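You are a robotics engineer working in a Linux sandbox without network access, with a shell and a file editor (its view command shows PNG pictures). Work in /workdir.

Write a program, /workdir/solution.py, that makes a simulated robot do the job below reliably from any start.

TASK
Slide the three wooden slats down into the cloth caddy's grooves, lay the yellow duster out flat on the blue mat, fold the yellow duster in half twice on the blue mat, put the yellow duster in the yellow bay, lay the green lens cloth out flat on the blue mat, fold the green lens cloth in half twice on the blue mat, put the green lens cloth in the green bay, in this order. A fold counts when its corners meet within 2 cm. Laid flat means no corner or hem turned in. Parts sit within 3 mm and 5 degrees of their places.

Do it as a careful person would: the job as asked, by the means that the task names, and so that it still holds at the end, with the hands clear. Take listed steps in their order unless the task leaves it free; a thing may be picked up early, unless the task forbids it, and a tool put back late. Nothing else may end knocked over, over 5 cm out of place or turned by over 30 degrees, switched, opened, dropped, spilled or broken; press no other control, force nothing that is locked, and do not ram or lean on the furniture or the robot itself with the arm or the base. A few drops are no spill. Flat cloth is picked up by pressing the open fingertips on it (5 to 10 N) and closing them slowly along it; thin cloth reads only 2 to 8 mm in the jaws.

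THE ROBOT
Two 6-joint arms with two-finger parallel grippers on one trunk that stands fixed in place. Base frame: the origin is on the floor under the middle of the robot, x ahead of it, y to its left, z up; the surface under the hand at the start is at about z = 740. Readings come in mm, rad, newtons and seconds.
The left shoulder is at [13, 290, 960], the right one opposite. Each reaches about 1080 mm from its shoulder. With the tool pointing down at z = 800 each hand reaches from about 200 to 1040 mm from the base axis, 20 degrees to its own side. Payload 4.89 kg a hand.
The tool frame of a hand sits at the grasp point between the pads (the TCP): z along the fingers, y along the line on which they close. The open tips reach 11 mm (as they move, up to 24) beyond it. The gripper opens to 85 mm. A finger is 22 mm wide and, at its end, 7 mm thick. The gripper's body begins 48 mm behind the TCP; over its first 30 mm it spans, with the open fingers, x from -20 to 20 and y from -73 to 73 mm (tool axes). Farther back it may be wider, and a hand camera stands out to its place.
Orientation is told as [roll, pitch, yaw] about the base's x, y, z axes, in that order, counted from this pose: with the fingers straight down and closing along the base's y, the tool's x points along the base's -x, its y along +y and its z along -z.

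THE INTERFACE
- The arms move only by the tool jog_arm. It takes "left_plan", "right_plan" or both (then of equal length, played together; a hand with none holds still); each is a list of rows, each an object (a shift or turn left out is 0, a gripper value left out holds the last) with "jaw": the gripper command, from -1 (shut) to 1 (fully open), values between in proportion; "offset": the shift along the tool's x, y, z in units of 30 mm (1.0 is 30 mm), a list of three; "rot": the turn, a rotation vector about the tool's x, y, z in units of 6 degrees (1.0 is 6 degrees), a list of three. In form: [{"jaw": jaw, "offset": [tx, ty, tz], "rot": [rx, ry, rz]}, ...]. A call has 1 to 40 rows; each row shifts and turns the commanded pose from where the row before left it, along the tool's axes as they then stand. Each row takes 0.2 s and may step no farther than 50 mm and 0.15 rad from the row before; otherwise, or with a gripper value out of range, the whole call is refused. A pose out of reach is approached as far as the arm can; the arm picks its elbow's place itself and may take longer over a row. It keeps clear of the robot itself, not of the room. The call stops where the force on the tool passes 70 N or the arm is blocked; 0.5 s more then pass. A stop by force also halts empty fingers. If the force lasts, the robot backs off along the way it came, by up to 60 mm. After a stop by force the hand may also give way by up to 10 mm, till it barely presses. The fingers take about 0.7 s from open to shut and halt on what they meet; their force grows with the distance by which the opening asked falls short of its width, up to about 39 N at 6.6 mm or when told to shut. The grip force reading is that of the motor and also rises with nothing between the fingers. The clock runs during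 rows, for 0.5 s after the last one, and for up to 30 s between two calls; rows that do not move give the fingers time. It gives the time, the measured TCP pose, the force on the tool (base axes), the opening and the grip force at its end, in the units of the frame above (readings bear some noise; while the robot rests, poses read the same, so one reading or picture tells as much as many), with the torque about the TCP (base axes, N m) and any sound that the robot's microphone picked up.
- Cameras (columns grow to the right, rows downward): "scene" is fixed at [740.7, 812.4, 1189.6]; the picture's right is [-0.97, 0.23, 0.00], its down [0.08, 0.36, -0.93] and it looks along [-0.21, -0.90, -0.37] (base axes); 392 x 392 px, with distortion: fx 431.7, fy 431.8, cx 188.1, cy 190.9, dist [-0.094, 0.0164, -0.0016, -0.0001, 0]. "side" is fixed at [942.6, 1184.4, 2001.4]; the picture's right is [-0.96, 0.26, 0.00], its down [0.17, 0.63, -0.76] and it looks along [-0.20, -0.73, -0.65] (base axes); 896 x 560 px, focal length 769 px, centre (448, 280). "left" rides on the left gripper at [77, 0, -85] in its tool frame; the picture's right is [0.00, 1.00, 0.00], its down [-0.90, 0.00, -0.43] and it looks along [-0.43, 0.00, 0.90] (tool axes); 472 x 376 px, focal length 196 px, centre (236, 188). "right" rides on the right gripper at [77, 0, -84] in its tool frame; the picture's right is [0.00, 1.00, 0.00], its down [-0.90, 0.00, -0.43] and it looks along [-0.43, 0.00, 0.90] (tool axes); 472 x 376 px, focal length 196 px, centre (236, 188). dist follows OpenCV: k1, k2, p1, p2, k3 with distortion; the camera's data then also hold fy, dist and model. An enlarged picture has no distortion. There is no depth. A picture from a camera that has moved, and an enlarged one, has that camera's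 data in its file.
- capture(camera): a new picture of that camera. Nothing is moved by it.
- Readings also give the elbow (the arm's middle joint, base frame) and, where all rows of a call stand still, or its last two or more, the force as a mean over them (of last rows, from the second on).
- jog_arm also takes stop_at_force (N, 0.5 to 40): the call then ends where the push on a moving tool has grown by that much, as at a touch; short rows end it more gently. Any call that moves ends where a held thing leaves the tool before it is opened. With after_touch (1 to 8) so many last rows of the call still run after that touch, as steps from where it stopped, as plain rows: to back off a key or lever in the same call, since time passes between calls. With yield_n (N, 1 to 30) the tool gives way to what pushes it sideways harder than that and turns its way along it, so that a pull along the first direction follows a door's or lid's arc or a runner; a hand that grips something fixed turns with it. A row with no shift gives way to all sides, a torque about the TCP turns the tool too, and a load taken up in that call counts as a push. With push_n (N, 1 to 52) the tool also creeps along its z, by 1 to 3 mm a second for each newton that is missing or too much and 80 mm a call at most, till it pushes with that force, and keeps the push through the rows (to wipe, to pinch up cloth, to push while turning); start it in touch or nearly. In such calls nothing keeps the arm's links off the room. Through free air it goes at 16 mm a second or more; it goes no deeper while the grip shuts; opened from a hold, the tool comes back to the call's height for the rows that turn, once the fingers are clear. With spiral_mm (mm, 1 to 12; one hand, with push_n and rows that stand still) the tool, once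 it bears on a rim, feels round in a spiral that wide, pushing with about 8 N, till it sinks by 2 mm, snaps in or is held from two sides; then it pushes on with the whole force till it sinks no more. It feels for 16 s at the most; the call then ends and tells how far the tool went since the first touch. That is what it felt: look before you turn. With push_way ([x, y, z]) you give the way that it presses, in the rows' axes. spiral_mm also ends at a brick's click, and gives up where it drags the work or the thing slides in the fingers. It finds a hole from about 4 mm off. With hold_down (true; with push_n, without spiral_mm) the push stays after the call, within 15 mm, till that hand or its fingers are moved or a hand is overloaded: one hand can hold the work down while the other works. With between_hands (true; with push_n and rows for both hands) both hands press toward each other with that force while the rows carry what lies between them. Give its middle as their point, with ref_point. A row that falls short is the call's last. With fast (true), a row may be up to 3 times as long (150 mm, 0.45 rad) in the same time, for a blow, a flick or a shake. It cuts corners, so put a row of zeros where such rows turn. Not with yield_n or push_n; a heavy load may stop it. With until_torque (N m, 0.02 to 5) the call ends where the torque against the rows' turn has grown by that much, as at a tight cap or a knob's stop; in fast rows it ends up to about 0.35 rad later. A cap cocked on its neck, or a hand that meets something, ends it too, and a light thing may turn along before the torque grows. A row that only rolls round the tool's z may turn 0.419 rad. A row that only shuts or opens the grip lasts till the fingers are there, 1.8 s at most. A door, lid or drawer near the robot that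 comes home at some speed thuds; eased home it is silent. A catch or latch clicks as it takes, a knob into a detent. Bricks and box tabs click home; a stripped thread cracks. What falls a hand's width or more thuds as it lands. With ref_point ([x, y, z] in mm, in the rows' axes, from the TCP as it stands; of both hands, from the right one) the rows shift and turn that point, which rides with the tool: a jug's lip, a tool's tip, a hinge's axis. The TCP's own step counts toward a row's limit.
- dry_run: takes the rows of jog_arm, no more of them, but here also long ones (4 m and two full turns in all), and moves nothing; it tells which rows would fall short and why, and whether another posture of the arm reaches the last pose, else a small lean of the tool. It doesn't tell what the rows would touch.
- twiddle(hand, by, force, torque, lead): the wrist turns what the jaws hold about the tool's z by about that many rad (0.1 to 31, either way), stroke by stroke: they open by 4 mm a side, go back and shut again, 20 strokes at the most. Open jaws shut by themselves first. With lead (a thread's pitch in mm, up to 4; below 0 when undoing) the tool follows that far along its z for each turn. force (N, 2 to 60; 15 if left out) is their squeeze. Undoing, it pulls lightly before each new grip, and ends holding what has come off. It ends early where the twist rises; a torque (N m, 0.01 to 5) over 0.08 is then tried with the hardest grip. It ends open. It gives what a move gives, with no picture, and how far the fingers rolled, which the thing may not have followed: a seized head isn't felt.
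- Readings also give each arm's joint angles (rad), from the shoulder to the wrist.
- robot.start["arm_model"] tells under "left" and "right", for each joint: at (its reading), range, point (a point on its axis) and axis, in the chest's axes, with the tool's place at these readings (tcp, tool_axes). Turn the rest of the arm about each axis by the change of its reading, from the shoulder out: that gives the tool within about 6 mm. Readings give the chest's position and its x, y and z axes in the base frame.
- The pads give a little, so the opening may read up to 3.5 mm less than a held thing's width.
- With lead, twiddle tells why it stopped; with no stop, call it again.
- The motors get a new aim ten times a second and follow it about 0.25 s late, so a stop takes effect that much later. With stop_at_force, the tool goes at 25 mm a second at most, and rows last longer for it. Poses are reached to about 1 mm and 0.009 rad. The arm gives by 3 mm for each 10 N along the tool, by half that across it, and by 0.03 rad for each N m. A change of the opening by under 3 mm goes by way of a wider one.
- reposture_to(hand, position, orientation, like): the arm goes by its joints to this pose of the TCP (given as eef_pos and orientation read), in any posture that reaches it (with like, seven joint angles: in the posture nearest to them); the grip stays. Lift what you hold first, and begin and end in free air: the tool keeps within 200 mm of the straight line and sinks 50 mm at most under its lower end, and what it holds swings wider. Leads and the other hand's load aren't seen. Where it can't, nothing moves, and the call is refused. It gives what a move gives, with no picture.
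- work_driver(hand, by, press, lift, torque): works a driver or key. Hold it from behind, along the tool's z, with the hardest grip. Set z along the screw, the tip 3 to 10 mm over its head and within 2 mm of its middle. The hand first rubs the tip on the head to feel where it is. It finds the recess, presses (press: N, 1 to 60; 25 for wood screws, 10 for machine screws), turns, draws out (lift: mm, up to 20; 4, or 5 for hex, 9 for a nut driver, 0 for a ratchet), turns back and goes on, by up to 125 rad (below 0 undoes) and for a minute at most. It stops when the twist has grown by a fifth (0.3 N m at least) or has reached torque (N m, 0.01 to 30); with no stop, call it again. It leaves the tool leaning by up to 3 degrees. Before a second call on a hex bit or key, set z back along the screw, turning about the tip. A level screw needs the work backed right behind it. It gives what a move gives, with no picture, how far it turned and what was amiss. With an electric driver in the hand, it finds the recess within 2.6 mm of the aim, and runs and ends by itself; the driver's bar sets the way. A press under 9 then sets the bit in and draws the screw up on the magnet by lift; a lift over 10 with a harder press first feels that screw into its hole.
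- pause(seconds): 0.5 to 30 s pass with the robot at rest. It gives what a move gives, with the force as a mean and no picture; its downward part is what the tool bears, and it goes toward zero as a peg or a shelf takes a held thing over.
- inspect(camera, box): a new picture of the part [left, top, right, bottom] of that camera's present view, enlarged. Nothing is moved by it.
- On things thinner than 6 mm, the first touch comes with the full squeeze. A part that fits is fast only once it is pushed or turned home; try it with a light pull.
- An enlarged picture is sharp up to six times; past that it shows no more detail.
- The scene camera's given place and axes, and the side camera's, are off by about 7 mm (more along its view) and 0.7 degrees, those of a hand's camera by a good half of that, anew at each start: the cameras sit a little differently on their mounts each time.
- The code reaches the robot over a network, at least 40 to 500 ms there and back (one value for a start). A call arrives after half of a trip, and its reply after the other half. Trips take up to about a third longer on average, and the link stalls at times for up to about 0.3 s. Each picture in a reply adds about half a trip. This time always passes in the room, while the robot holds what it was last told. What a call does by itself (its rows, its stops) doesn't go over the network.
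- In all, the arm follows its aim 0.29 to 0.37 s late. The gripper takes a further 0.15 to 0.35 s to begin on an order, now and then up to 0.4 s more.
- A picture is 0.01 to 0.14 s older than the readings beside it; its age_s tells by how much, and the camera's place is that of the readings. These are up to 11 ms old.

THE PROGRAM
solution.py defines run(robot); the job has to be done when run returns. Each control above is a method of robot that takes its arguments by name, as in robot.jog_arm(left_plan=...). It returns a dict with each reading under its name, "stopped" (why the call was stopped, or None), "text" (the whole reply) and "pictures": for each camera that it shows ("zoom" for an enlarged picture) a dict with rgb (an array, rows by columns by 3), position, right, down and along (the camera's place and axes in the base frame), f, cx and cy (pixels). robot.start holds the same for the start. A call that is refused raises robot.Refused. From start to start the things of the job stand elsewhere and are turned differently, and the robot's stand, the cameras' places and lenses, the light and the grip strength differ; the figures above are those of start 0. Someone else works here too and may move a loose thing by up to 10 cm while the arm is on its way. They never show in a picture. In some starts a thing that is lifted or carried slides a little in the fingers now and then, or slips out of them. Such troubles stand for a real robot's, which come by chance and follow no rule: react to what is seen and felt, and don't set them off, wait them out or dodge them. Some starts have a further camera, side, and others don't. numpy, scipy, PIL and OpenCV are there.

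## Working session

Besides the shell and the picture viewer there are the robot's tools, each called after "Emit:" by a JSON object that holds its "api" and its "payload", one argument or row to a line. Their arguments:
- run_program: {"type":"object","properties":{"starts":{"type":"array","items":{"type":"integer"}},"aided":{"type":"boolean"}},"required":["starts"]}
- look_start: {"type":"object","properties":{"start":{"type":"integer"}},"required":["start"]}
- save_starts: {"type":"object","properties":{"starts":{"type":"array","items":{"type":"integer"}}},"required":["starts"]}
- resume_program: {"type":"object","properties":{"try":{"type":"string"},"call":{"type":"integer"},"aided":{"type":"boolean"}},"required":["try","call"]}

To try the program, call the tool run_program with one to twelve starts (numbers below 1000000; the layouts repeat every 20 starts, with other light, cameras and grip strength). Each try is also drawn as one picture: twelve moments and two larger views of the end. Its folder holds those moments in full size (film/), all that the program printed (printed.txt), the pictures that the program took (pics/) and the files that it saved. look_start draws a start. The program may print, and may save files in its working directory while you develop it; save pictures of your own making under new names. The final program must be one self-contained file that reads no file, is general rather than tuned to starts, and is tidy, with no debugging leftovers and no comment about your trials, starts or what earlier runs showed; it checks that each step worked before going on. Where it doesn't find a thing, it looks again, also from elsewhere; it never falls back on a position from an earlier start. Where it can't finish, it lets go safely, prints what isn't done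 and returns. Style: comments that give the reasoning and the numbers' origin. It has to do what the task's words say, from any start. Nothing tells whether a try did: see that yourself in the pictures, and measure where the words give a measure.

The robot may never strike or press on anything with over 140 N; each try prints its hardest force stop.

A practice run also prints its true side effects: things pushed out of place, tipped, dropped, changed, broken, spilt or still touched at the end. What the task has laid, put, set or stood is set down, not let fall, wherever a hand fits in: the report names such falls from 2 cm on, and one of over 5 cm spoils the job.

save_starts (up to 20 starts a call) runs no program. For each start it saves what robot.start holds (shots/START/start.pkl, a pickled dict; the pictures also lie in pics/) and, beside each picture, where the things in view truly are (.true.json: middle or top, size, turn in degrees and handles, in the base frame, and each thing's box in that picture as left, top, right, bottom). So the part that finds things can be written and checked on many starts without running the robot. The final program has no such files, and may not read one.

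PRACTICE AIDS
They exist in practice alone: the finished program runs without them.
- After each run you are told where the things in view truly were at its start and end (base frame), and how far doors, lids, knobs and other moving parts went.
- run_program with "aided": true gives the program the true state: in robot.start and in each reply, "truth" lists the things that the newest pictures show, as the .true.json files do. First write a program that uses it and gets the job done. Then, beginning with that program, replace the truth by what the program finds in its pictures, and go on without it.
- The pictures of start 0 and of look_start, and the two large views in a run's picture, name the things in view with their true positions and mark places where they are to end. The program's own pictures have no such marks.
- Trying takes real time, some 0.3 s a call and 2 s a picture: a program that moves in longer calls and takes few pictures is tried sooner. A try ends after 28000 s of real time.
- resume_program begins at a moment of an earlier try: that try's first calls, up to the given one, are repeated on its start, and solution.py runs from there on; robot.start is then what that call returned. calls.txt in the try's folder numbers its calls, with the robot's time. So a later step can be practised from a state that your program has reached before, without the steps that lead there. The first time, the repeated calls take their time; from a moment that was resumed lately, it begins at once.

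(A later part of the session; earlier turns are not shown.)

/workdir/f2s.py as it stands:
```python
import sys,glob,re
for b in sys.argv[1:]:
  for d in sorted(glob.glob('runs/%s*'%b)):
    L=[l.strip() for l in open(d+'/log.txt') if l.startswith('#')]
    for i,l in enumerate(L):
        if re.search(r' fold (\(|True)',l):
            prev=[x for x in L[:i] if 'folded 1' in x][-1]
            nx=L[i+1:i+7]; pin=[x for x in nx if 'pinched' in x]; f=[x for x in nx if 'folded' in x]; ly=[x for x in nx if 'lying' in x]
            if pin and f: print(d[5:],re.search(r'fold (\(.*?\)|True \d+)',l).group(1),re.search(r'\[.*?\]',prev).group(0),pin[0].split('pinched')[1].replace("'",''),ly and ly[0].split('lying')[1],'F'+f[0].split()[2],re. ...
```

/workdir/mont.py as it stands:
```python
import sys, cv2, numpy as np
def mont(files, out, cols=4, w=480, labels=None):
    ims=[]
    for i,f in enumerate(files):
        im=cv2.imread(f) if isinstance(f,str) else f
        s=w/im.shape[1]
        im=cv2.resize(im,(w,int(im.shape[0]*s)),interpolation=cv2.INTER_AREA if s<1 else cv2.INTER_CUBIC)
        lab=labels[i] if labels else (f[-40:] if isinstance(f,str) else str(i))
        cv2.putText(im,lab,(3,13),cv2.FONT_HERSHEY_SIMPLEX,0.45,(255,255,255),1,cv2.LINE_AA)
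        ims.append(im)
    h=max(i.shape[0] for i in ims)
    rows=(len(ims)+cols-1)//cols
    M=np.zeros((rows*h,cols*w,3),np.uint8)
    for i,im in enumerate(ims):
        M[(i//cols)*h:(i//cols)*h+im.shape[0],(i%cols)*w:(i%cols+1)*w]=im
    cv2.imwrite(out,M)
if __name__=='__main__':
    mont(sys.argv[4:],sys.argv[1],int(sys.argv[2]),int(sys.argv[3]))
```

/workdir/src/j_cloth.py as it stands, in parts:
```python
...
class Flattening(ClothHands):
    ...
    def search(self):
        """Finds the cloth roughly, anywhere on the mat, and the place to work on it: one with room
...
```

```bash
cd /workdir; cat src/exp23.py src/exp22.py src/exp19.py; grep -n -i "ledge" src_v*/*.py | cut -c1-220 | head -30; sed -n 1,93p src/z_trace.py
```

```text
# gap, force, inset, lean, mode
VARIANTS = [(38, 4, 14, .3, ''), (43, 8, 14, .3, ''), (43, 4, 12, 1e-3, ''), (43, 5, 14, .3, 'lead'), (43, 4, 14, .3, ''),
            (38, 8, 14, .3, ''), (43, 5, 14, .3, 'sym'), (43, 2.5, 14, .15, ''), (43, 7, 13, 1e-3, 'skim')]
def closeup(arms, hand, name):
    shot(arms, hand, name, (96, 140, 376, 260))
def trial(w, o, q, v, off, tag):
    global FOLD_GAP, LOOSE_INSET, LOOSE_LEAN
    arms = w.arms
    FOLD_GAP, force, LOOSE_INSET, LOOSE_LEAN, mode = v
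    k = int(np.argmax(q.sides[:2]))
    wanted = w.crease_nips(o, q, k, True)
    gap, FOLD_GAP = FOLD_GAP, 38.0
    for nip in wanted:
        nip.xy = nip.xy + off * nip.closing
        if nip.lean is None and LOOSE_LEAN < .1: nip.lean = .42
    nips, hold = next(w.holds_for(wanted), (None, None))
    if hold is None or not w.reach(o, nips, hold): return note('NOHOLD')
    loose = max(nips, key=lambda h: nips[h].inward @ w.ahead); tied = other(loose)
    w.press(force); arms.play({h: [arms.aim[h]] * 2 for h in nips}, push_n=force)
    G = list(np.linspace(gap, 0, int(gap / 3.2) + 1)[1:]) + [0.0] * 3
    gaps = {tied: G + [0.0] * 2, loose: [gap] * 2 + G} if mode == 'lead' else dict.fromkeys(nips, G)
    if mode == 'sym': w.outer = dict.fromkeys(nips, 0.0); w.hold = hold.but(middle=hold.middle - at(wanted[0].closing * gap / 2, 0))
    if mode == 'skim':
        base = {tied: arms.aim[tied].raised(-2), loose: arms.aim[loose].raised(4)}
        arms.move(base, speed=20, still=1)
    for part, name in ((slice(0, 6), 'half'), (slice(6, None), None)):
        if mode == 'skim':
            arms.play({h: [base[h].moved(at(nips[h].closing * (gap - g) / 2, tip_length(g) - tip_length(gap))) for g in G[part]] for h in nips}, dict.fromkeys(nips, G[part]))
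        else:
            w.work_jaws({h: g[part] for h, g in gaps.items()}, force)
        if name: closeup(arms, loose, tag + name); F = (arms.force(loose)[2], arms.force(tied)[2])
    before = arms.opening(loose), arms.opening(tied)
    w.go([w.hold.at_height(20)], speed=50)
    closeup(arms, loose, tag + 'up')
    note('RESULT', tag, v, off, np.array(F), before, (arms.opening(loose), arms.opening(tied)))
    w.go([w.hold.at_height(5)], speed=50)
    arms.play({h: [arms.aim[h]] * 3 for h in nips}, push_n=4)
    w.work_jaws({h: list(np.linspace(0, gap + 12, 11)[1:]) + [gap + 12] * 2 for h in nips}, 4)
    w.withdraw()
def run(robot):
    n = start_number()
    CAP[0] = 720
    arms = Arms(robot); site = Site(arms); site.locate()
    SlatWork(site).run()
    w = ClothWork(site, YELLOW); t = 0
    while True:
        o, q = w.lay_flat()
        if not w.fold(o, q): continue
        o, q = w.look()
        first = True
        while True:
            good = is_folded(o, q, 1) and np.sort(q.sides)[2] > 266
            for sense in (-1, 1):
                if not good and not first and o.area > 0.4 * 273 ** 2 and q.sides[q.hem_toward(sense * w.ahead)] > 200:
                    w.draw_taut(o, q, q.hem_toward(sense * w.ahead))
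                    o, q = w.look(); good = is_folded(o, q, 1) and np.sort(q.sides)[2] > 264
            if not good and not (abs(q.sides.min() - 136) < 14 and np.sort(q.sides)[2] > 255 and q.skew < 7 and o.area > 0.46 * 273 ** 2):
                w.open_out(o, q); break
            i = (n + t) % 9
            trial(w, o, q, VARIANTS[i], (0, 39, -39, 19.5, -19.5)[t % 5], 'T%02dV%d' % (t, i)); t += 1; first = False
            o, q = w.look()
run = guarded(run)
VARIANTS = [(16, 13, 0.3, False), (12, 12, 0.42, False), (8, 22, 0.3, True)]
def run(robot):
    global LEDGE, LOOSE_INSET, LOOSE_LEAN, DOZE, MEET
    n = start_number()
    CAP[0] = 820; GO_ON[0] = True; MEET = 24
    arms = Arms(robot); site = Site(arms); site.locate()
    SlatWork(site).run()
    for i, colour in enumerate((YELLOW, GREEN)):
        LEDGE, LOOSE_INSET, LOOSE_LEAN, DOZE = VARIANTS[(n + i) % 3]
        w = ClothWork(site, colour)
        while True:
            o, q = w.lay_flat()
            if not w.fold(o, q): continue
            o, q = w.look()
            if not is_folded(o, q, 1):
                w.open_out(o, q); continue
            laid = w.fold(o, q, True)
            o, q = w.look()
            if laid: break
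            if is_folded(o, q, 1) and w.fold(o, q, True):
                o, q = w.look(); break
            w.open_out(o, q)
        is_folded(o, q, 2)
        if w.carry_to_bay(o, q) or w.carry_to_bay(*w.look()): w.lies_in_bay()
run = guarded(run)
VARIANTS = [(14, 0.3, 56, 10), (14, 0.3, 38, 20), (20, 0.3, 56, 20), (7, None, 46, 10), (14, 0.3, 38, 5), (9, 0.3, 46, 10)]
def run(robot):
    n = start_number()
    CAP[0] = 860
    SKIM[0] = (1.8, 3.5)[n % 2]
    arms = Arms(robot); site = Site(arms); site.locate()
    SlatWork(site).run()
    w = ClothWork(site, YELLOW)
    trial = 0
    while True:
        o, q = w.lay_flat()
        if not w.fold(o, q): continue
        o, q = w.look()
        while True:
            good = is_folded(q, 1)
            for _ in range(2):
                if not good and w.rehang(o, q):
                    o, q = w.look(); good = is_folded(q, 1)
            if not good and not (abs(q.sides.min() - 136) < 14 and q.sides.max() > 255 and q.skew < 7 and o.area > 0.45 * 273 ** 2):
                w.open_out(o, q); break
            last = arms.reading['time_s'] > 770
            v = VARIANTS[(n + trial) % 6] + ((0, 40, -40, 20, -20, 55, -55)[(trial + 1) % 7],)
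            if last: v = ((24, "doze", 38, 10, 0), (20, 0.3, 56, 20, 0))[n % 2]
            ABORT[0] = not last
            note('TRIAL', v, good); trial += 1
            laid = w.fold(o, q, v)
            o, q = w.look()
            if last:
                is_folded(q, 2) if laid else None
                return
run = guarded(run)
src_v4/k_fold.py:9:LEDGE = 9.0
src_v4/k_fold.py:82:            hold = hold.but(middle=hold.middle - at(lower * LEDGE / 2, 0))
src_v4/k_fold.py:112:        # Leaning, a fingertip stands on the ledge with its corner; flat, it must be well inside.
src_v7/exp22.py:3:    global LEDGE, LOOSE_INSET, LOOSE_LEAN, DOZE, MEET
src_v7/exp22.py:9:        LEDGE, LOOSE_INSET, LOOSE_LEAN, DOZE = VARIANTS[(n + i) % 3]
src_v8/exp22.py:3:    global LEDGE, LOOSE_INSET, LOOSE_LEAN, DOZE, MEET
src_v8/exp22.py:9:        LEDGE, LOOSE_INSET, LOOSE_LEAN, DOZE = VARIANTS[(n + i) % 3]

np.set_printoptions(precision=1, suppress=True, linewidth=200)
import time as _time, pickle as _pickle, os
_LOG = open('log.txt', 'w', buffering=1)
_T0 = _time.time()
_RIG = [None]
GO_ON = [False]
CAP = [1e9]
def trace(rig, plans, options):
    _RIG[0] = rig
    r = rig.reading
    if r['time_s'] > CAP[0]: raise TimeoutError('time cap')
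    s = '   t=%.1f w=%.0f ' % (r['time_s'], _time.time() - _T0)
    for n in sorted(plans):
        h = n[:-5]
        s += '%s n%d p%s e%s F%s o%.1f | ' % (h[0], len(plans[n]), np.array(r[h + '_eef_pos']), rig.measured(h).p - rig.aim[h].p, rig.force(h), r[h + '_opening'])
    extra = [l[:260] for l in r['text'].split('\n') if not (l.startswith(('left_', 'right_', 'time_s', 'chest', 'stops so')) or 'joints allow' in l)]
    print(s, options or '', ' / '.join(extra), file=_LOG)
    e = ' '.join(extra)
    if 'out of reach' in e or 'left the tool' in e or (r['stopped'] and 'as was asked' not in e): note('STOP', e[:150])
def note(*a):
    print('#t=%.0f' % (_RIG[0].reading['time_s'] if _RIG[0] else 0), *a, file=_LOG)
_KEPT = [0, None]
def keep(o, extra=(), colour=None):
    if _KEPT[1] is not o: _KEPT[0] += 1; o.number = _KEPT[0]; note('pic', _KEPT[0], true_cloth(colour))
    _KEPT[1] = o
    G = Grid.around(o.middle, 200, 1.0)
    rgb, _ = o.view.sample(o.view.project(G.points(741.5)))
    im = np.ascontiguousarray(np.clip(rgb * 1.15, 0, 255).astype(np.uint8)[..., ::-1])
    P = lambda xy: tuple(int(round(v)) for v in G.index(xy)[::-1])
    for p in extra: cv2.circle(im, P(p), 5, (255, 0, 255), 1)
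    cv2.putText(im, 't=%.0f (%.0f,%.0f)' % (_RIG[0].reading['time_s'], *o.middle), (3, 395), cv2.FONT_HERSHEY_SIMPLEX, 0.5, (255, 255, 255), 1, cv2.LINE_AA)
    cv2.imwrite('o%02d.png' % o.number, im)
def shot(arms, hand, name, box):
    p = arms.robot.inspect(camera=hand, box=list(box))['pictures']['zoom']['rgb']
    _KEPT[0] += 1
    cv2.imwrite('o%02d_%s.png' % (_KEPT[0], name), np.clip(p[..., ::-1] * 1.3, 0, 255).astype(np.uint8))
def guarded(f):
    def run(robot):
        import traceback
        try: f(Tap(robot))
        except Exception as e:
            note('EXC', traceback.format_exc()); print('EXC', repr(e)[:150])
    return run
_FIX = {}
def spy(arms, cam, point, half, name):
    c = arms.robot.start['pictures'][cam]
    d = np.array(point, float) - c['position']
    z = d @ c['along']; u = c['cx'] + c['f'] * (d @ c['right']) / z; v = c['cy'] + c['f'] * (d @ c['down']) / z
    r = c['f'] * half / z
    H, W = c['rgb'].shape[:2]; r = min(r, 150); u = np.clip(u, r + 1, W - r - 1); v = np.clip(v, r + 1, H - r - 1)
    try: p = arms.robot.inspect(camera=cam, box=[int(u - r), int(v - r), int(u + r), int(v + r)])['pictures']['zoom']['rgb']
    except Exception as e: return note('spy', repr(e))
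    _KEPT[0] += 1
    cv2.imwrite('o%02d_%s.png' % (_KEPT[0], name), np.clip(p[..., ::-1] * 1.3, 0, 255).astype(np.uint8))
_TRUE = {}
_SLATS = []
class Tap:
    def __init__(s, r): s._r = r; s.start = r.start; s.Refused = r.Refused
    def __getattr__(s, n):
        def call(**k):
            r = getattr(s._r, n)(**k)
            for t in r.get('truth') or []:
                _TRUE[t['name']] = t
            sl = [t for t in r.get('truth') or [] if 'slat' in t['name']]
            if sl: _SLATS[:] = sl
            return r
        return call
def true_slats():
    return [(t['centre'], t['yaw'], t['tilt']) for t in _SLATS]
def true_cloth(colour):
    t = _TRUE.get('yellow duster' if colour == YELLOW else 'green lens cloth')
    if not t or 'corners' not in t: return ''
    c = np.array(t['corners']); d = np.sort([norm(a - b) for a, b in itertools.combinations(c, 2)])
    return 'TRUE d%s z%s top %s' % (d.round().astype(int), (c[:, 2] - 740).round().astype(int), t.get('top_z', 0) - 740)
def keepview(view, points, text, name='v'):
    im = np.ascontiguousarray(np.clip(view.rgb * 1.3, 0, 255).astype(np.uint8)[..., ::-1])
    for p in view.project(points): cv2.circle(im, (int(p[0]), int(p[1])), 0, (255, 0, 255), -1)
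    cv2.putText(im, text, (3, im.shape[0] - 8), cv2.FONT_HERSHEY_SIMPLEX, 0.8, (255, 255, 255), 2, cv2.LINE_AA)
    _KEPT[0] += 1
    cv2.imwrite('o%02d_%s.png' % (_KEPT[0], name), im)
def keepslat(views, slat):
    ims = []
    for v in views:
        im = np.ascontiguousarray(np.clip(v.rgb * 1.2, 0, 255).astype(np.uint8)[..., ::-1])
        cv2.polylines(im, [cv2.convexHull(np.rint(v.project(slat.corners())).astype(np.int32))], True, (255, 0, 255), 1)
        ims.append(im)
    _KEPT[0] += 1
    cv2.imwrite('o%02d_fallen.png' % _KEPT[0], np.hstack(ims))
def start_number():
    return int(os.getcwd().split('start')[-1])
def dump(d):
    _pickle.dump(d, open('o%02d.pkl' % _KEPT[0], 'wb'))
```

```bash
cd /workdir; grep -hE "^#t=[0-9]+ " runs/036_start30/log.txt | cut -c1-150 | tail -40; ls runs | grep 036 | tr '\n' ' '
```

```text
#t=400 pic 18 TRUE d[137 139 272 273 302 308] z[2 5 1 4] top 9.0
#t=400 folded 1 [135.6 274.1 135.7 271.4] [1.4 3.9 3.4 1. ] [1.3 1.2 1.3 1.2] 1 1 0 miss 2
#t=423 RESULT T03V6 (43, 5, 14, 0.3, 'sym') 19.5 [6.  6.4] (3.2, 3.0) (3.2, 3.0)
#t=444 pic 21 TRUE d[126 139 251 259 280 294] z[ 2  5  1 17] top 25.0
#t=444 folded 1 [137.5 252.1 132.1 259. ] [5.  0.7 3.5 3.4] [1.3 3.1 3.4 3.1] 4 5 0 miss 9
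#t=444 draw taut 1
#t=461 pic 22 TRUE d[129 140 273 277 301 310] z[ 1  5  1 15] top 15.0
#t=461 folded 1 [136.4 279.1 133.9 272.4] [2.7 3.  5.9 1.8] [1.  1.6 3.4 1.1] 4 3 0 miss 8
#t=476 RESULT T04V7 (43, 2.5, 14, 0.15, '') -19.5 [3.4 4.1] (4.9, 3.3) (4.4, 3.3)
#t=492 pic 25 TRUE d[129 138 272 273 297 309] z[ 1  5  1 15] top 15.0
#t=492 folded 1 [134.4 278.5 134.6 271.8] [1.5 5.8 5.9 1.9] [1.1 1.8 3.2 2.5] 4 3 0 miss 7
#t=509 RESULT T05V8 (43, 7, 13, 0.001, 'skim') 0 [ 0.9 12.7] (8.6, 3.0) (8.6, 2.4)
#t=524 pic 28 TRUE d[128 139 271 275 297 310] z[ 1  5  1 17] top 17.0
#t=524 folded 1 [136.5 276.9 134.  271.6] [2.8 2.8 6.5 1.6] [1.3 1.3 2.9 1.6] 3 4 0 miss 6
#t=529 bare 108
#t=539 RESULT T06V0 (38, 4, 14, 0.3, '') 39 [6.1 4. ] (3.5, 3.5) (3.5, 3.5)
#t=555 pic 31 TRUE d[128 139 233 238 264 277] z[ 1  5  1 17] top 30.0
#t=555 folded 1 [136.1 240.1 134.  233.5] [2.6 2.3 7.6 1.4] [1.3 7.2 1.5 1.3] 7 5 0 miss 5
#t=555 draw taut 1
#t=572 pic 32 TRUE d[129 138 267 277 296 309] z[ 1  6  1 17] top 17.0
#t=572 folded 1 [135.6 282.3 133.4 267.6] [1.4 3.9 7.9 0.8] [1.  1.7 1.8 1.5] 3 6 0 miss 11
#t=588 RESULT T07V1 (43, 8, 14, 0.3, '') -39 [11.1  6.5] (7.9, 3.3) (7.4, 3.3)
#t=603 pic 35 TRUE d[128 138 265 274 296 304] z[ 1  5  1 17] top 17.0
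#t=603 folded 1 [135.2 277.8 132.6 265.7] [1.7 5.3 6.2 1.4] [1.3 1.9 2.3 2.2] 3 3 0 miss 9
#t=603 draw taut 1
#t=619 pic 36 TRUE d[128 133 268 282 302 306] z[ 1  7  1 16] top 16.0
#t=619 folded 1 [133.7 282.1 133.8 270.1] [1.9 4.4 6.7 1.3] [1.  1.3 1.7 2. ] 2 3 0 miss 11
#t=636 RESULT T08V2 (43, 4, 12, 0.001, '') 19.5 [5.4 4.7] (3.7, 3.2) (3.7, 3.2)
#t=651 pic 39 TRUE d[123 140 240 250 274 281] z[1 5 1 3] top 27.0
#t=651 folded 1 [137.3 254.  135.1 239.1] [2.1 5.8 9.6 1.2] [1.1 3.6 2.6 2.1] 4 5 0 miss 3
#t=651 draw taut 1
#t=668 pic 40 TRUE d[124 139 264 278 299 304] z[1 5 1 2] top 16.0
#t=668 folded 1 [136.  281.9 133.6 263.2] [0.5 5.5 9.4 0.7] [1.6 2.5 2.7 1.9] 4 5 0 miss 11
#t=668 draw taut 3
#t=684 pic 41 TRUE d[130 139 275 276 301 311] z[ 2  5  1 11] top 11.0
#t=684 folded 1 [135.5 280.1 135.6 277.4] [3.1 2.4 5.8 3.6] [1.2 2.  1.3 2.4] 2 2 0 miss 7
#t=701 RESULT T09V3 (43, 5, 14, 0.3, 'lead') -19.5 [7.2 6.1] (6.8, 1.5) (3.5, 1.5)
#t=717 pic 44 TRUE d[129 130 271 280 300 308] z[ 1  6  1 12] top 12.0
#t=717 folded 1 [133.7 278.5 136.6 273. ] [2.8 3.8 7.3 3.6] [1.2 2.9 1.5 2.1] 3 3 0 miss 8
#t=722 EXC Traceback (most recent call last):
036_start20 036_start21 036_start22 036_start23 036_start26 036_start29 036_start30 036_start33 036_start36 036_start37 036_start38 036_start39 
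```

```bash
cd /workdir; for d in runs/035*; do echo == $d $(( ${d##*start} % 3 )); grep -hE "^#t=[0-9]+ (folded|pinched \['(right|left)', |fold |IN BAY)" $d/log.txt | grep -A2 -B1 "fold True" | grep -v "fold True" | sed -E 's/\.[0-9]( |\])/&/g; s/ +/ /g' | cut -c1-130; done; echo; grep -h RESULT runs/036*/log.txt | sed -E 's/.*RESULT T[0-9]+//' | sort | awk '{k=$1; a[k]=a[k] " " $(NF-1)} END{for(k in a) print k, a[k]}' | tr -d '(,' | sort
```

```text
== runs/035_start184 1
#t=432 folded 1 [136.9 278. 134.1 275.3] [1.4 3.1 2.8 0.3] [1.5 1.1 1.1 1.6] 2 1 0 miss 7
#t=446 pinched ['right', 'left'] [2.6, 3.9] [2.6, 3.9]
#t=466 folded 2 [135. 186.8 155.5 137.9] [ 1.5 2.6 50.9 4.2] [ 1.2 40. 41.6 4.9] 5 17 363 miss 107
== runs/035_start185 2
#t=382 folded 1 [135.7 276.4 135.7 275.1] [5. 4.2 4.2 1.2] [1.7 1.2 1.5 1.1] 1 1 0 miss 4
#t=397 pinched ['right', 'left'] [2.1, 4.2] [1.5, 4.2]
#t=417 folded 2 [163.2 191.8 117.4 138. ] [ 1.2 57.1 2.4 2. ] [48.9 46.6 1.4 12.1] 15 22 1119 miss 123
== runs/035_start186 0
#t=267 folded 1 [135.9 275.3 135.9 278. ] [1. 2.3 2.2 0.9] [1.9 1.2 1.3 1.2] 1 1 0 miss 5
#t=283 pinched ['right', 'left'] [4.3, 4.0] [3.9, 3.6]
#t=304 folded 2 [137. 137.4 137. 138.8] [1.3 1. 1.7 1. ] [1.4 1.2 1.3 1.7] 2 1 0 miss 5
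--
#t=704 folded 1 [138.1 276.9 135.3 274.1] [0.8 4.2 1.9 0.4] [1.3 1.9 1.3 1.3] 1 1 0 miss 5
#t=719 pinched ['right', 'left'] [2.4, 3.9] [2.4, 3.9]
#t=740 folded 2 [132.3 202.4 176.7 136.6] [ 1. 1.7 66.7 5.8] [ 1.4 54.6 62.1 3.4] 4 23 981 miss 154
== runs/035_start187 1
== runs/035_start188 2
#t=377 folded 1 [135.6 277.1 135.6 275.7] [0.8 0.7 3.8 0.4] [1.1 1.3 2.4 1.2] 2 1 0 miss 4
#t=391 pinched ['right', 'left'] [3.2, 3.3] [1.5, 2.8]
#t=412 folded 2 [129.5 192.8 156. 121.4] [ 1.1 5.7 37.9 1.7] [ 8.5 27.6 32.5 1.3] 10 23 287 miss 119
== runs/035_start189 0
#t=301 folded 1 [136.8 276.7 136.8 275.4] [1.8 3.2 1.4 0.7] [1.3 1.9 1.9 1.1] 2 1 0 miss 4
#t=319 pinched ['right', 'left'] [2.9, 5.4] [2.9, 4.8]
#t=338 folded 2 [142.3 138.7 138.1 137.3] [3.4 4.6 0.8 2.1] [1.6 1.5 1.2 1.2] 1 1 0 miss 12
== runs/035_start190 1
#t=229 folded 1 [135.4 279.8 135.4 273.1] [1.1 4.2 2.3 1.8] [1. 1.2 1.1 1.3] 1 2 0 miss 7
#t=243 pinched ['right', 'left'] [2.1, 3.6] [2.1, 3.6]
#t=263 folded 2 [133.7 170.9 160.3 136.3] [ 1.1 2.6 40.3 1.8] [ 1.8 30.9 34.5 4.3] 4 16 357 miss 84
--
#t=536 folded 1 [138.3 273.7 135.5 275. ] [1.3 3.8 1.7 1.3] [1.2 1. 1.6 1.4] 2 1 0 miss 4
#t=547 pinched ['right', 'left'] [1.6, 3.3] [1.6, 3.3]
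#t=566 folded 2 [152.4 201.1 127.4 132. ] [ 2.2 22.5 29.7 0.1] [13.7 19. 27.6 1.9] 22 22 483 miss 133
== runs/035_start191 2
#t=588 folded 1 [136.9 276.8 136.9 275.5] [1.2 1.9 1. 0.7] [1. 1.9 1.5 1.2] 2 1 0 miss 4
#t=600 pinched ['right', 'left'] [0.2, 3.2] [0.2, 3.2]
#t=612 folded 1 [132.4 270.7 137.6 262.7] [1.3 1.8 1.5 0.3] [1.2 2.5 3. 5.5] 4 3 0 miss 8
#t=625 pinched ['right', 'left'] [2.7, 2.8] [2.1, 2.8]
#t=645 folded 2 [132.3 200.7 211.7 134. ] [ 2. 2.9 76.8 2.3] [ 5. 68.3 65.1 2. ] 4 28 625 miss 198
== runs/035_start192 0
#t=521 folded 1 [136.4 274.5 133.7 274.5] [1. 4.4 2.1 0.1] [1.3 1.7 1.6 1.6] 1 1 0 miss 6
#t=536 pinched ['right', 'left'] [4.9, 3.2] [3.3, 3.2]
#t=557 folded 2 [139.2 139.3 139.2 136.5] [7.2 5.3 0.9 2.1] [3.2 2. 1. 6.4] 2 1 0 miss 8
--
#t=810 folded 1 [133.7 279.3 133.8 275.3] [8.5 2.6 5.8 1.9] [2. 1.6 2.1 1.3] 1 2 0 miss 8
== runs/035_start193 1
#t=251 folded 1 [138. 277.6 135.3 273.5] [1.4 4.9 2. 0.9] [1.3 2.2 1.1 3.1] 3 2 0 miss 6
#t=265 pinched ['right', 'left'] [3.0, 2.2] [2.6, 2.2]
#t=285 folded 2 [127.1 187.6 193.4 146.7] [ 4.9 1.2 55.6 2.9] [ 1.3 46.3 44.1 2.3] 8 22 1974 miss 153
--
#t=513 folded 1 [133.4 278.1 136.1 274.1] [1.1 2.5 3.3 0.8] [1. 1.3 1.3 2.9] 3 2 0 miss 8
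#t=525 pinched ['right', 'left'] [2.0, 3.2] [2.0, 3.4]
#t=545 folded 2 [154.5 240.7 236.9 125.3] [ 0.4 16.8 117.1 2.3] [ 7.7 104.8 104.8 1.5] 8 32 2895 miss 289
== runs/035_start194 2
#t=385 folded 1 [135.4 277.7 138.2 276.3] [1.6 3.3 3.8 1.4] [1.3 1.4 1.7 1.3] 1 1 0 miss 6
#t=398 pinched ['right', 'left'] [1.8, 5.6] [1.8, 5.6]
#t=418 folded 2 [139. 214.1 191.4 128.8] [ 8.2 23.6 52.9 2.5] [15.4 42.2 42.4 6.7] 6 33 354 miss 190
--
#t=750 folded 1 [147.6 278.5 144.8 276.9] [0.8 5.7 1.9 0.6] [6.7 1.3 1.3 2. ] 2 2 0 miss 23
#t=766 pinched ['right', 'left'] [6.2, 2.3] [2.0, 2.3]
#t=789 folded 2 [149. 137.3 144.8 141.8] [3.7 6.3 6.1 2.1] [1.9 2.5 3.9 4.7] 5 2 508 miss 27
== runs/035_start195 0

V0  2.8 4.0 3.3 1.6 4.5 4.0 4.7 6.2 3.5 4.0
V1  2.3 7.4 2.3 8.7 2.2 4.7 4.0 2.3
V2  4.6 4.4 2.7 8.4 4.3 4.6 2.5 3.7
V3  8.7 3.5 3.7 4.3 5.2 4.3 3.7 4.4 2.2 4.6
V4  6.2 2.5 2.4 4.9 2.7 6.9 2.2 2.8 2.2 4.5
V5  4.3 3.5 4.4 2.3 2.0 2.1 2.2 3.8 1.9
V6  10.1 2.7 8.2 3.7 4.0 3.2 4.2 4.6 2.5 3.3
V7  4.4 4.0 4.6 2.3 4.1 3.8 3.9 3.2 5.9
V8  8.9 2.5 3.7 11.1 8.6 2.5 2.9 9.6 5.9
```

```bash
cd /workdir; ls runs/036*/*V8half.png | head -12 > /tmp/l; python3 mont.py v/m.png 4 420 $(for f in $(cat /tmp/l | head -8); do d=$(dirname $f); t=$(basename $f | sed -E 's/o[0-9]+_(T[0-9]+V8)half.png/\1/'); echo $f $d/*_${t}up.png; done)
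```

```text
(no output)
```

View /workdir/v/m.png

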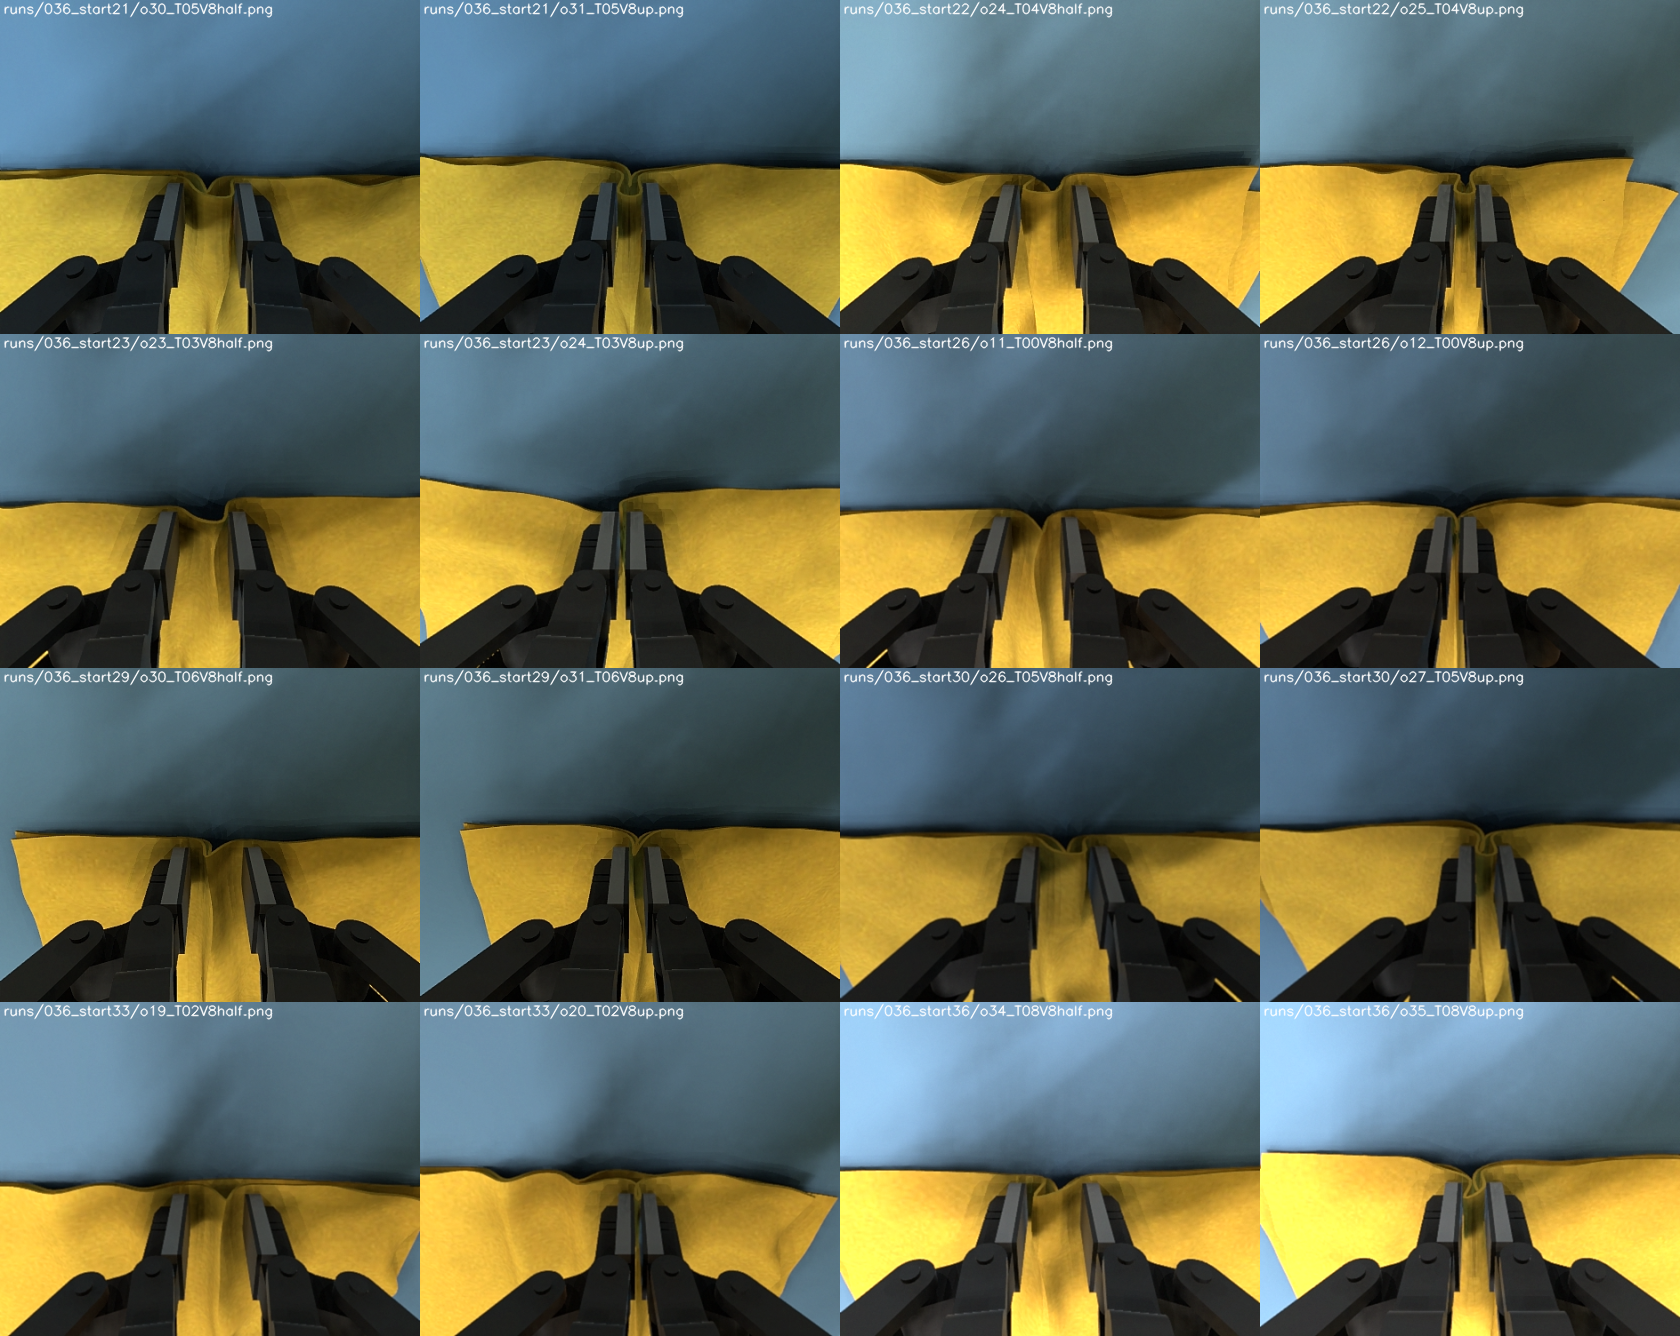

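```bash
cd /workdir; python3 f2s.py 038 | sed -E 's/True 38//; s/\[right, left\]//; s/ +/ /g' | cut -c5-150
```

```text
start60 [135.8 275.1 135.8 275.1] [4.0, 4.7] [4.0, 4.7] [] F2 [138.8 136.2 140.2 137.6] 8
start60 [131. 275.2 133.8 276.6] [2.2, 3.2] [2.2, 3.2] [] F1 [130.5 274.5 135.9 273.4] 12
start60 [130.5 274.5 135.9 273.4] [8.1, 3.7] [8.1, 3.7] [] F1 [132. 275.2 134.7 274. ] 9
start60 [132. 275.2 134.7 274. ] [8.1, 5.1] [8.1, 5.1] [] F1 [130.3 273.6 135.9 275.3] 13
start60 [138.3 278.2 135.5 276.8] [1.9, 3.2] [1.9, 3.2] [] F1 [136. 273.2 136. 276. ] 3
start60 [136. 273.2 136. 276. ] [7.6, 3.3] [7.6, 3.3] [] F1 [132.7 274.4 135.5 275.8] 8
start60 [132.7 274.4 135.5 275.8] [5.4, 3.4] [3.9, 3.4] [] F2 [137.4 140. 134.6 140. ] 8
start61 [136.8 277.2 139.5 275.8] [4.2, 3.4] [4.3, 3.4] [] F2 [138.6 143.4 138.6 140.6] 14
start61 [133.9 277.7 134. 275.1] [2.8, 4.8] [2.8, 4.8] [] F2 [131.7 193.1 166.7 141.3] 128
start61 [137.4 274.7 134.6 278.8] [4.4, 4.9] [4.4, 4.2] [] F2 [138.9 138.1 138.9 138.1] 6
start63 [136.8 278.9 136.8 273.4] [2.4, 5.0] [2.4, 5.0] [] F1 [135.9 274.7 135.8 276.1] 3
start63 [135.9 274.7 135.8 276.1] [4.2, 4.8] [4.2, 4.8] [] F2 [150.1 143.7 138.8 136.3] 31
start63 [135.2 276.1 138. 274.7] [3.8, 3.0] [3.8, 3.0] [] F2 [139.8 138.5 139.8 138.5] 8
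start63 [136.1 280.7 136. 275.2] [5.3, 3.7] [2.6, 3.7] [] F1 [134.8 274.2 134.8 275.6] 4
start63 [134.8 274.2 134.8 275.6] [9.8, 3.3] [9.8, 3.3] [] F1 [135.7 277.7 135.7 274.9] 5
start63 [135.7 277.7 135.7 274.9] [4.8, 4.7] [4.8, 4.7] [] F2 [148.9 141. 139.2 136.7] 26
start64 [135.8 275.8 133.1 274.5] [2.5, 4.9] [2.5, 4.9] [] F1 [134.6 273.1 134.5 275.8] 5
start64 [134.6 273.1 134.5 275.8] [2.8, 2.9] [2.8, 2.9] [] F2 [133.5 163.9 173.9 136.2] 93
start64 [137.8 276.4 135. 275. ] [5.4, 5.0] [5.4, 5.0] [] F2 [140. 135.3 138.6 138.1] 8
start64 [138.6 277.1 135.6 270.1] [4.1, 4.0] [4.1, 3.1] [] F2 [135.6 141.7 139.9 143.1] 15
start66 [135.5 275.7 135.5 279.8] [2.3, 4.6] [2.3, 4.6] [] F1 [134. 270.9 136.8 276.3] 6
start66 [134. 270.9 136.8 276.3] [8.8, 3.5] [8.8, 3.5] [] F1 [136.3 273.9 136.3 276.6] 4
start66 [136.3 273.9 136.3 276.6] [7.7, 4.8] [7.7, 4.8] [] F1 [133.7 273.5 136.6 277.6] 7
start66 [137.5 280.4 132. 276.5] [2.2, 2.3] [2.2, 2.3] [] F1 [133. 275.8 146.7 278.1] 21
start68 [137.7 275.7 137.7 275.7] [4.8, 5.2] [4.3, 5.2] [] F2 [138.3 136.7 141. 139.5] 11
start68 [134.1 278.9 136.8 273.5] [2.1, 3.4] [2.1, 3.4] [] F1 [134.1 275.6 136.8 274.2] 5
start68 [134.1 275.6 136.8 274.2] [3.8, 3.6] [3.8, 3.6] [] F2 [147.1 138.4 138.9 135.7] 22
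start69 [136.9 278. 136.9 275.3] [2.5, 3.3] [2.5, 3.3] [] F1 [137.5 276.9 137.5 275.5] 4
start69 [137.5 276.9 137.5 275.5] [4.6, 3.6] [4.6, 3.6] [] F2 [140.3 141.7 138.9 140.3] 13
start69 [138.5 281.9 132.9 272.4] [2.4, 3.5] [2.4, 3.5] [] F1 [137.5 279.1 134.6 274.9] 7
start69 [137.5 279.1 134.6 274.9] [2.3, 3.9] [2.3, 3.9] [] F1 [137.2 274.5 134.5 271.8] 4
start69 [137.2 274.5 134.5 271.8] [5.5, 4.2] [4.4, 4.2] [] F2 [143.1 141.2 139. 137.1] 16
start71 [136. 277.2 136. 274.5] [2.5, 3.7] [2.5, 3.7] [] F1 [135.9 271.5 135.8 274.2] 2
start71 [135.9 271.5 135.8 274.2] [7.9, 4.7] [7.9, 4.7] [] F1 [137.3 273.1 134.5 274.5] 4
start71 [137.3 273.1 134.5 274.5] [9.4, 3.4] [9.4, 3.4] [] F1 [134.2 274.1 137. 274. ] 5
start71 [135.1 282. 135.3 272.5] [2.4, 4.0] [2.4, 4.0] [] F1 [133.4 277.1 136.2 275.7] 7
start71 [133.4 277.1 136.2 275.7] [4.3, 3.9] [4.3, 3.9] [] F2 [134.5 144.4 149.8 137.6] 31
start71 [136.3 274.9 136.3 274.9] [6.0, 3.7] [4.1, 3.7] [] F2 [138.4 140.9 138.4 139.6] 10
start71 [132.6 277.1 135.3 279.7] [4.8, 3.1] [4.0, 3.1] [] F2 [143.1 137.9 139. 135.1] 13
start72 [136.2 275.5 133.5 276.9] [5.0, 4.2] [4.6, 4.2] [] F2 [139.7 135.8 139.7 138.5] 8
start72 [136.4 273.6 136.4 272.3] [5.1, 3.8] [4.9, 3.8] [] F2 [139.6 137.8 134.1 137.6] 7
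start75 [136. 278.3 136. 275.5] [2.6, 4.5] [2.6, 4.5] [] F1 [135.7 275. 135.7 273.7] 3
start75 [135.7 275. 135.7 273.7] [4.0, 3.1] [4.0, 3.1] [] F2 [142.3 136.1 139.5 137.5] 12
start77 [134.6 277. 140.2 274.2] [4.8, 4.1] [4.8, 4.1] [] F2 [138.4 139.6 137. 139.6] 7
start77 [136.6 275.5 131.1 272.8] [5.2, 3.0] [5.2, 3.0] [] F2 [135.6 139.2 134.2 139.2] 7
start78 [137.8 278.3 137.8 276.9] [4.7, 4.8] [4.7, 4.8] [] F2 [139.6 142.7 139.6 141.3] 14
start78 [136.1 273.6 136.1 277.7] [5.2, 3.7] [5.2, 3.7] [] F2 [140.4 140.3 137.6 141.6] 13
start78 [136.3 279.9 136.2 278.5] [2.4, 4.5] [2.4, 4.5] [] F1 [136.6 274.2 136.7 276.9] 4
start78 [136.6 274.2 136.7 276.9] [5.8, 3.5] [4.5, 3.5] [] F2 [140.4 143.4 137.6 140.7] 16
```

```bash
cd /workdir; cat ups2.py
```

```text
import glob,re,sys,cv2,numpy as np
ims=[]
for d in sorted(glob.glob('runs/%s*'%sys.argv[1])):
    L=[l.strip() for l in open(d+'/log.txt') if l.startswith('#')]
    P=[]
    for i,l in enumerate(L):
        if ' fold True' in l:
            p=[x for x in L[i+1:i+4] if 'pinched' in x]
            if p: P.append(p[0].split(']',1)[1])
    for f,p in zip(sorted(glob.glob(d+'/o*_up.png'),key=lambda f:int(re.search(r'/o(\d+)',f).group(1))),P):
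        im=cv2.imread(f); h,w=im.shape[:2]; im=im[int(h*.38):int(h*.68),int(w*.3):int(w*.7)]
        im=cv2.resize(im,(400,240),interpolation=cv2.INTER_CUBIC); im=(255*(im/255.)**0.6).astype(np.uint8)
        cv2.putText(im,d[-2:]+p,(2,14),0,0.5,(255,255,255),1,cv2.LINE_AA); ims.append((float(re.findall(r'[\d.]+',p)[2]),im))
ims=[i for v,i in sorted(ims,key=lambda x:x[0]) if float(sys.argv[2])<=v<float(sys.argv[3])]
while len(ims)%4: ims.append(ims[0]*0)
cv2.imwrite('v/m.png',np.vstack([np.hstack(ims[i:i+4]) for i in range(0,len(ims),4)]))
```

```bash
cd /workdir; cat > ups3.py <<'E'
import glob,re,sys,cv2,numpy as np
ims=[]
for d in sorted(glob.glob('runs/%s*'%sys.argv[1])):
    L=[l.strip() for l in open(d+'/log.txt') if l.startswith('#')]
    P=[]
    for i,l in enumerate(L):
        if ' fold True' in l:
            p=[x for x in L[i+1:i+4] if 'pinched' in x]
            if p: P.append(p[0].split(']',1)[1])
    for f,p in zip(sorted(glob.glob(d+'/o*_up.png'),key=lambda f:int(re.search(r'/o(\d+)',f).group(1))),P):
        im=cv2.imread(f); h,w=im.shape[:2]; im=im[int(h*.36):int(h*.78)]
        im=cv2.resize(im,(640,214),interpolation=cv2.INTER_CUBIC); im=(255*(im/255.)**0.6).astype(np.uint8)
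        cv2.putText(im,d[-2:]+p,(2,14),0,0.5,(255,255,255),1,cv2.LINE_AA); ims.append((float(re.findall(r'[\d.]+',p)[2]),im))
ims=[i for v,i in sorted(ims,key=lambda x:x[0]) if float(sys.argv[2])<=v<float(sys.argv[3])]
while len(ims)%3: ims.append(ims[0]*0)
cv2.imwrite('v/m.png',np.vstack([np.hstack(ims[i:i+3]) for i in range(0,len(ims),3)]))
E
python3 ups3.py 038 0 2.9
```

```text
(no output)
```

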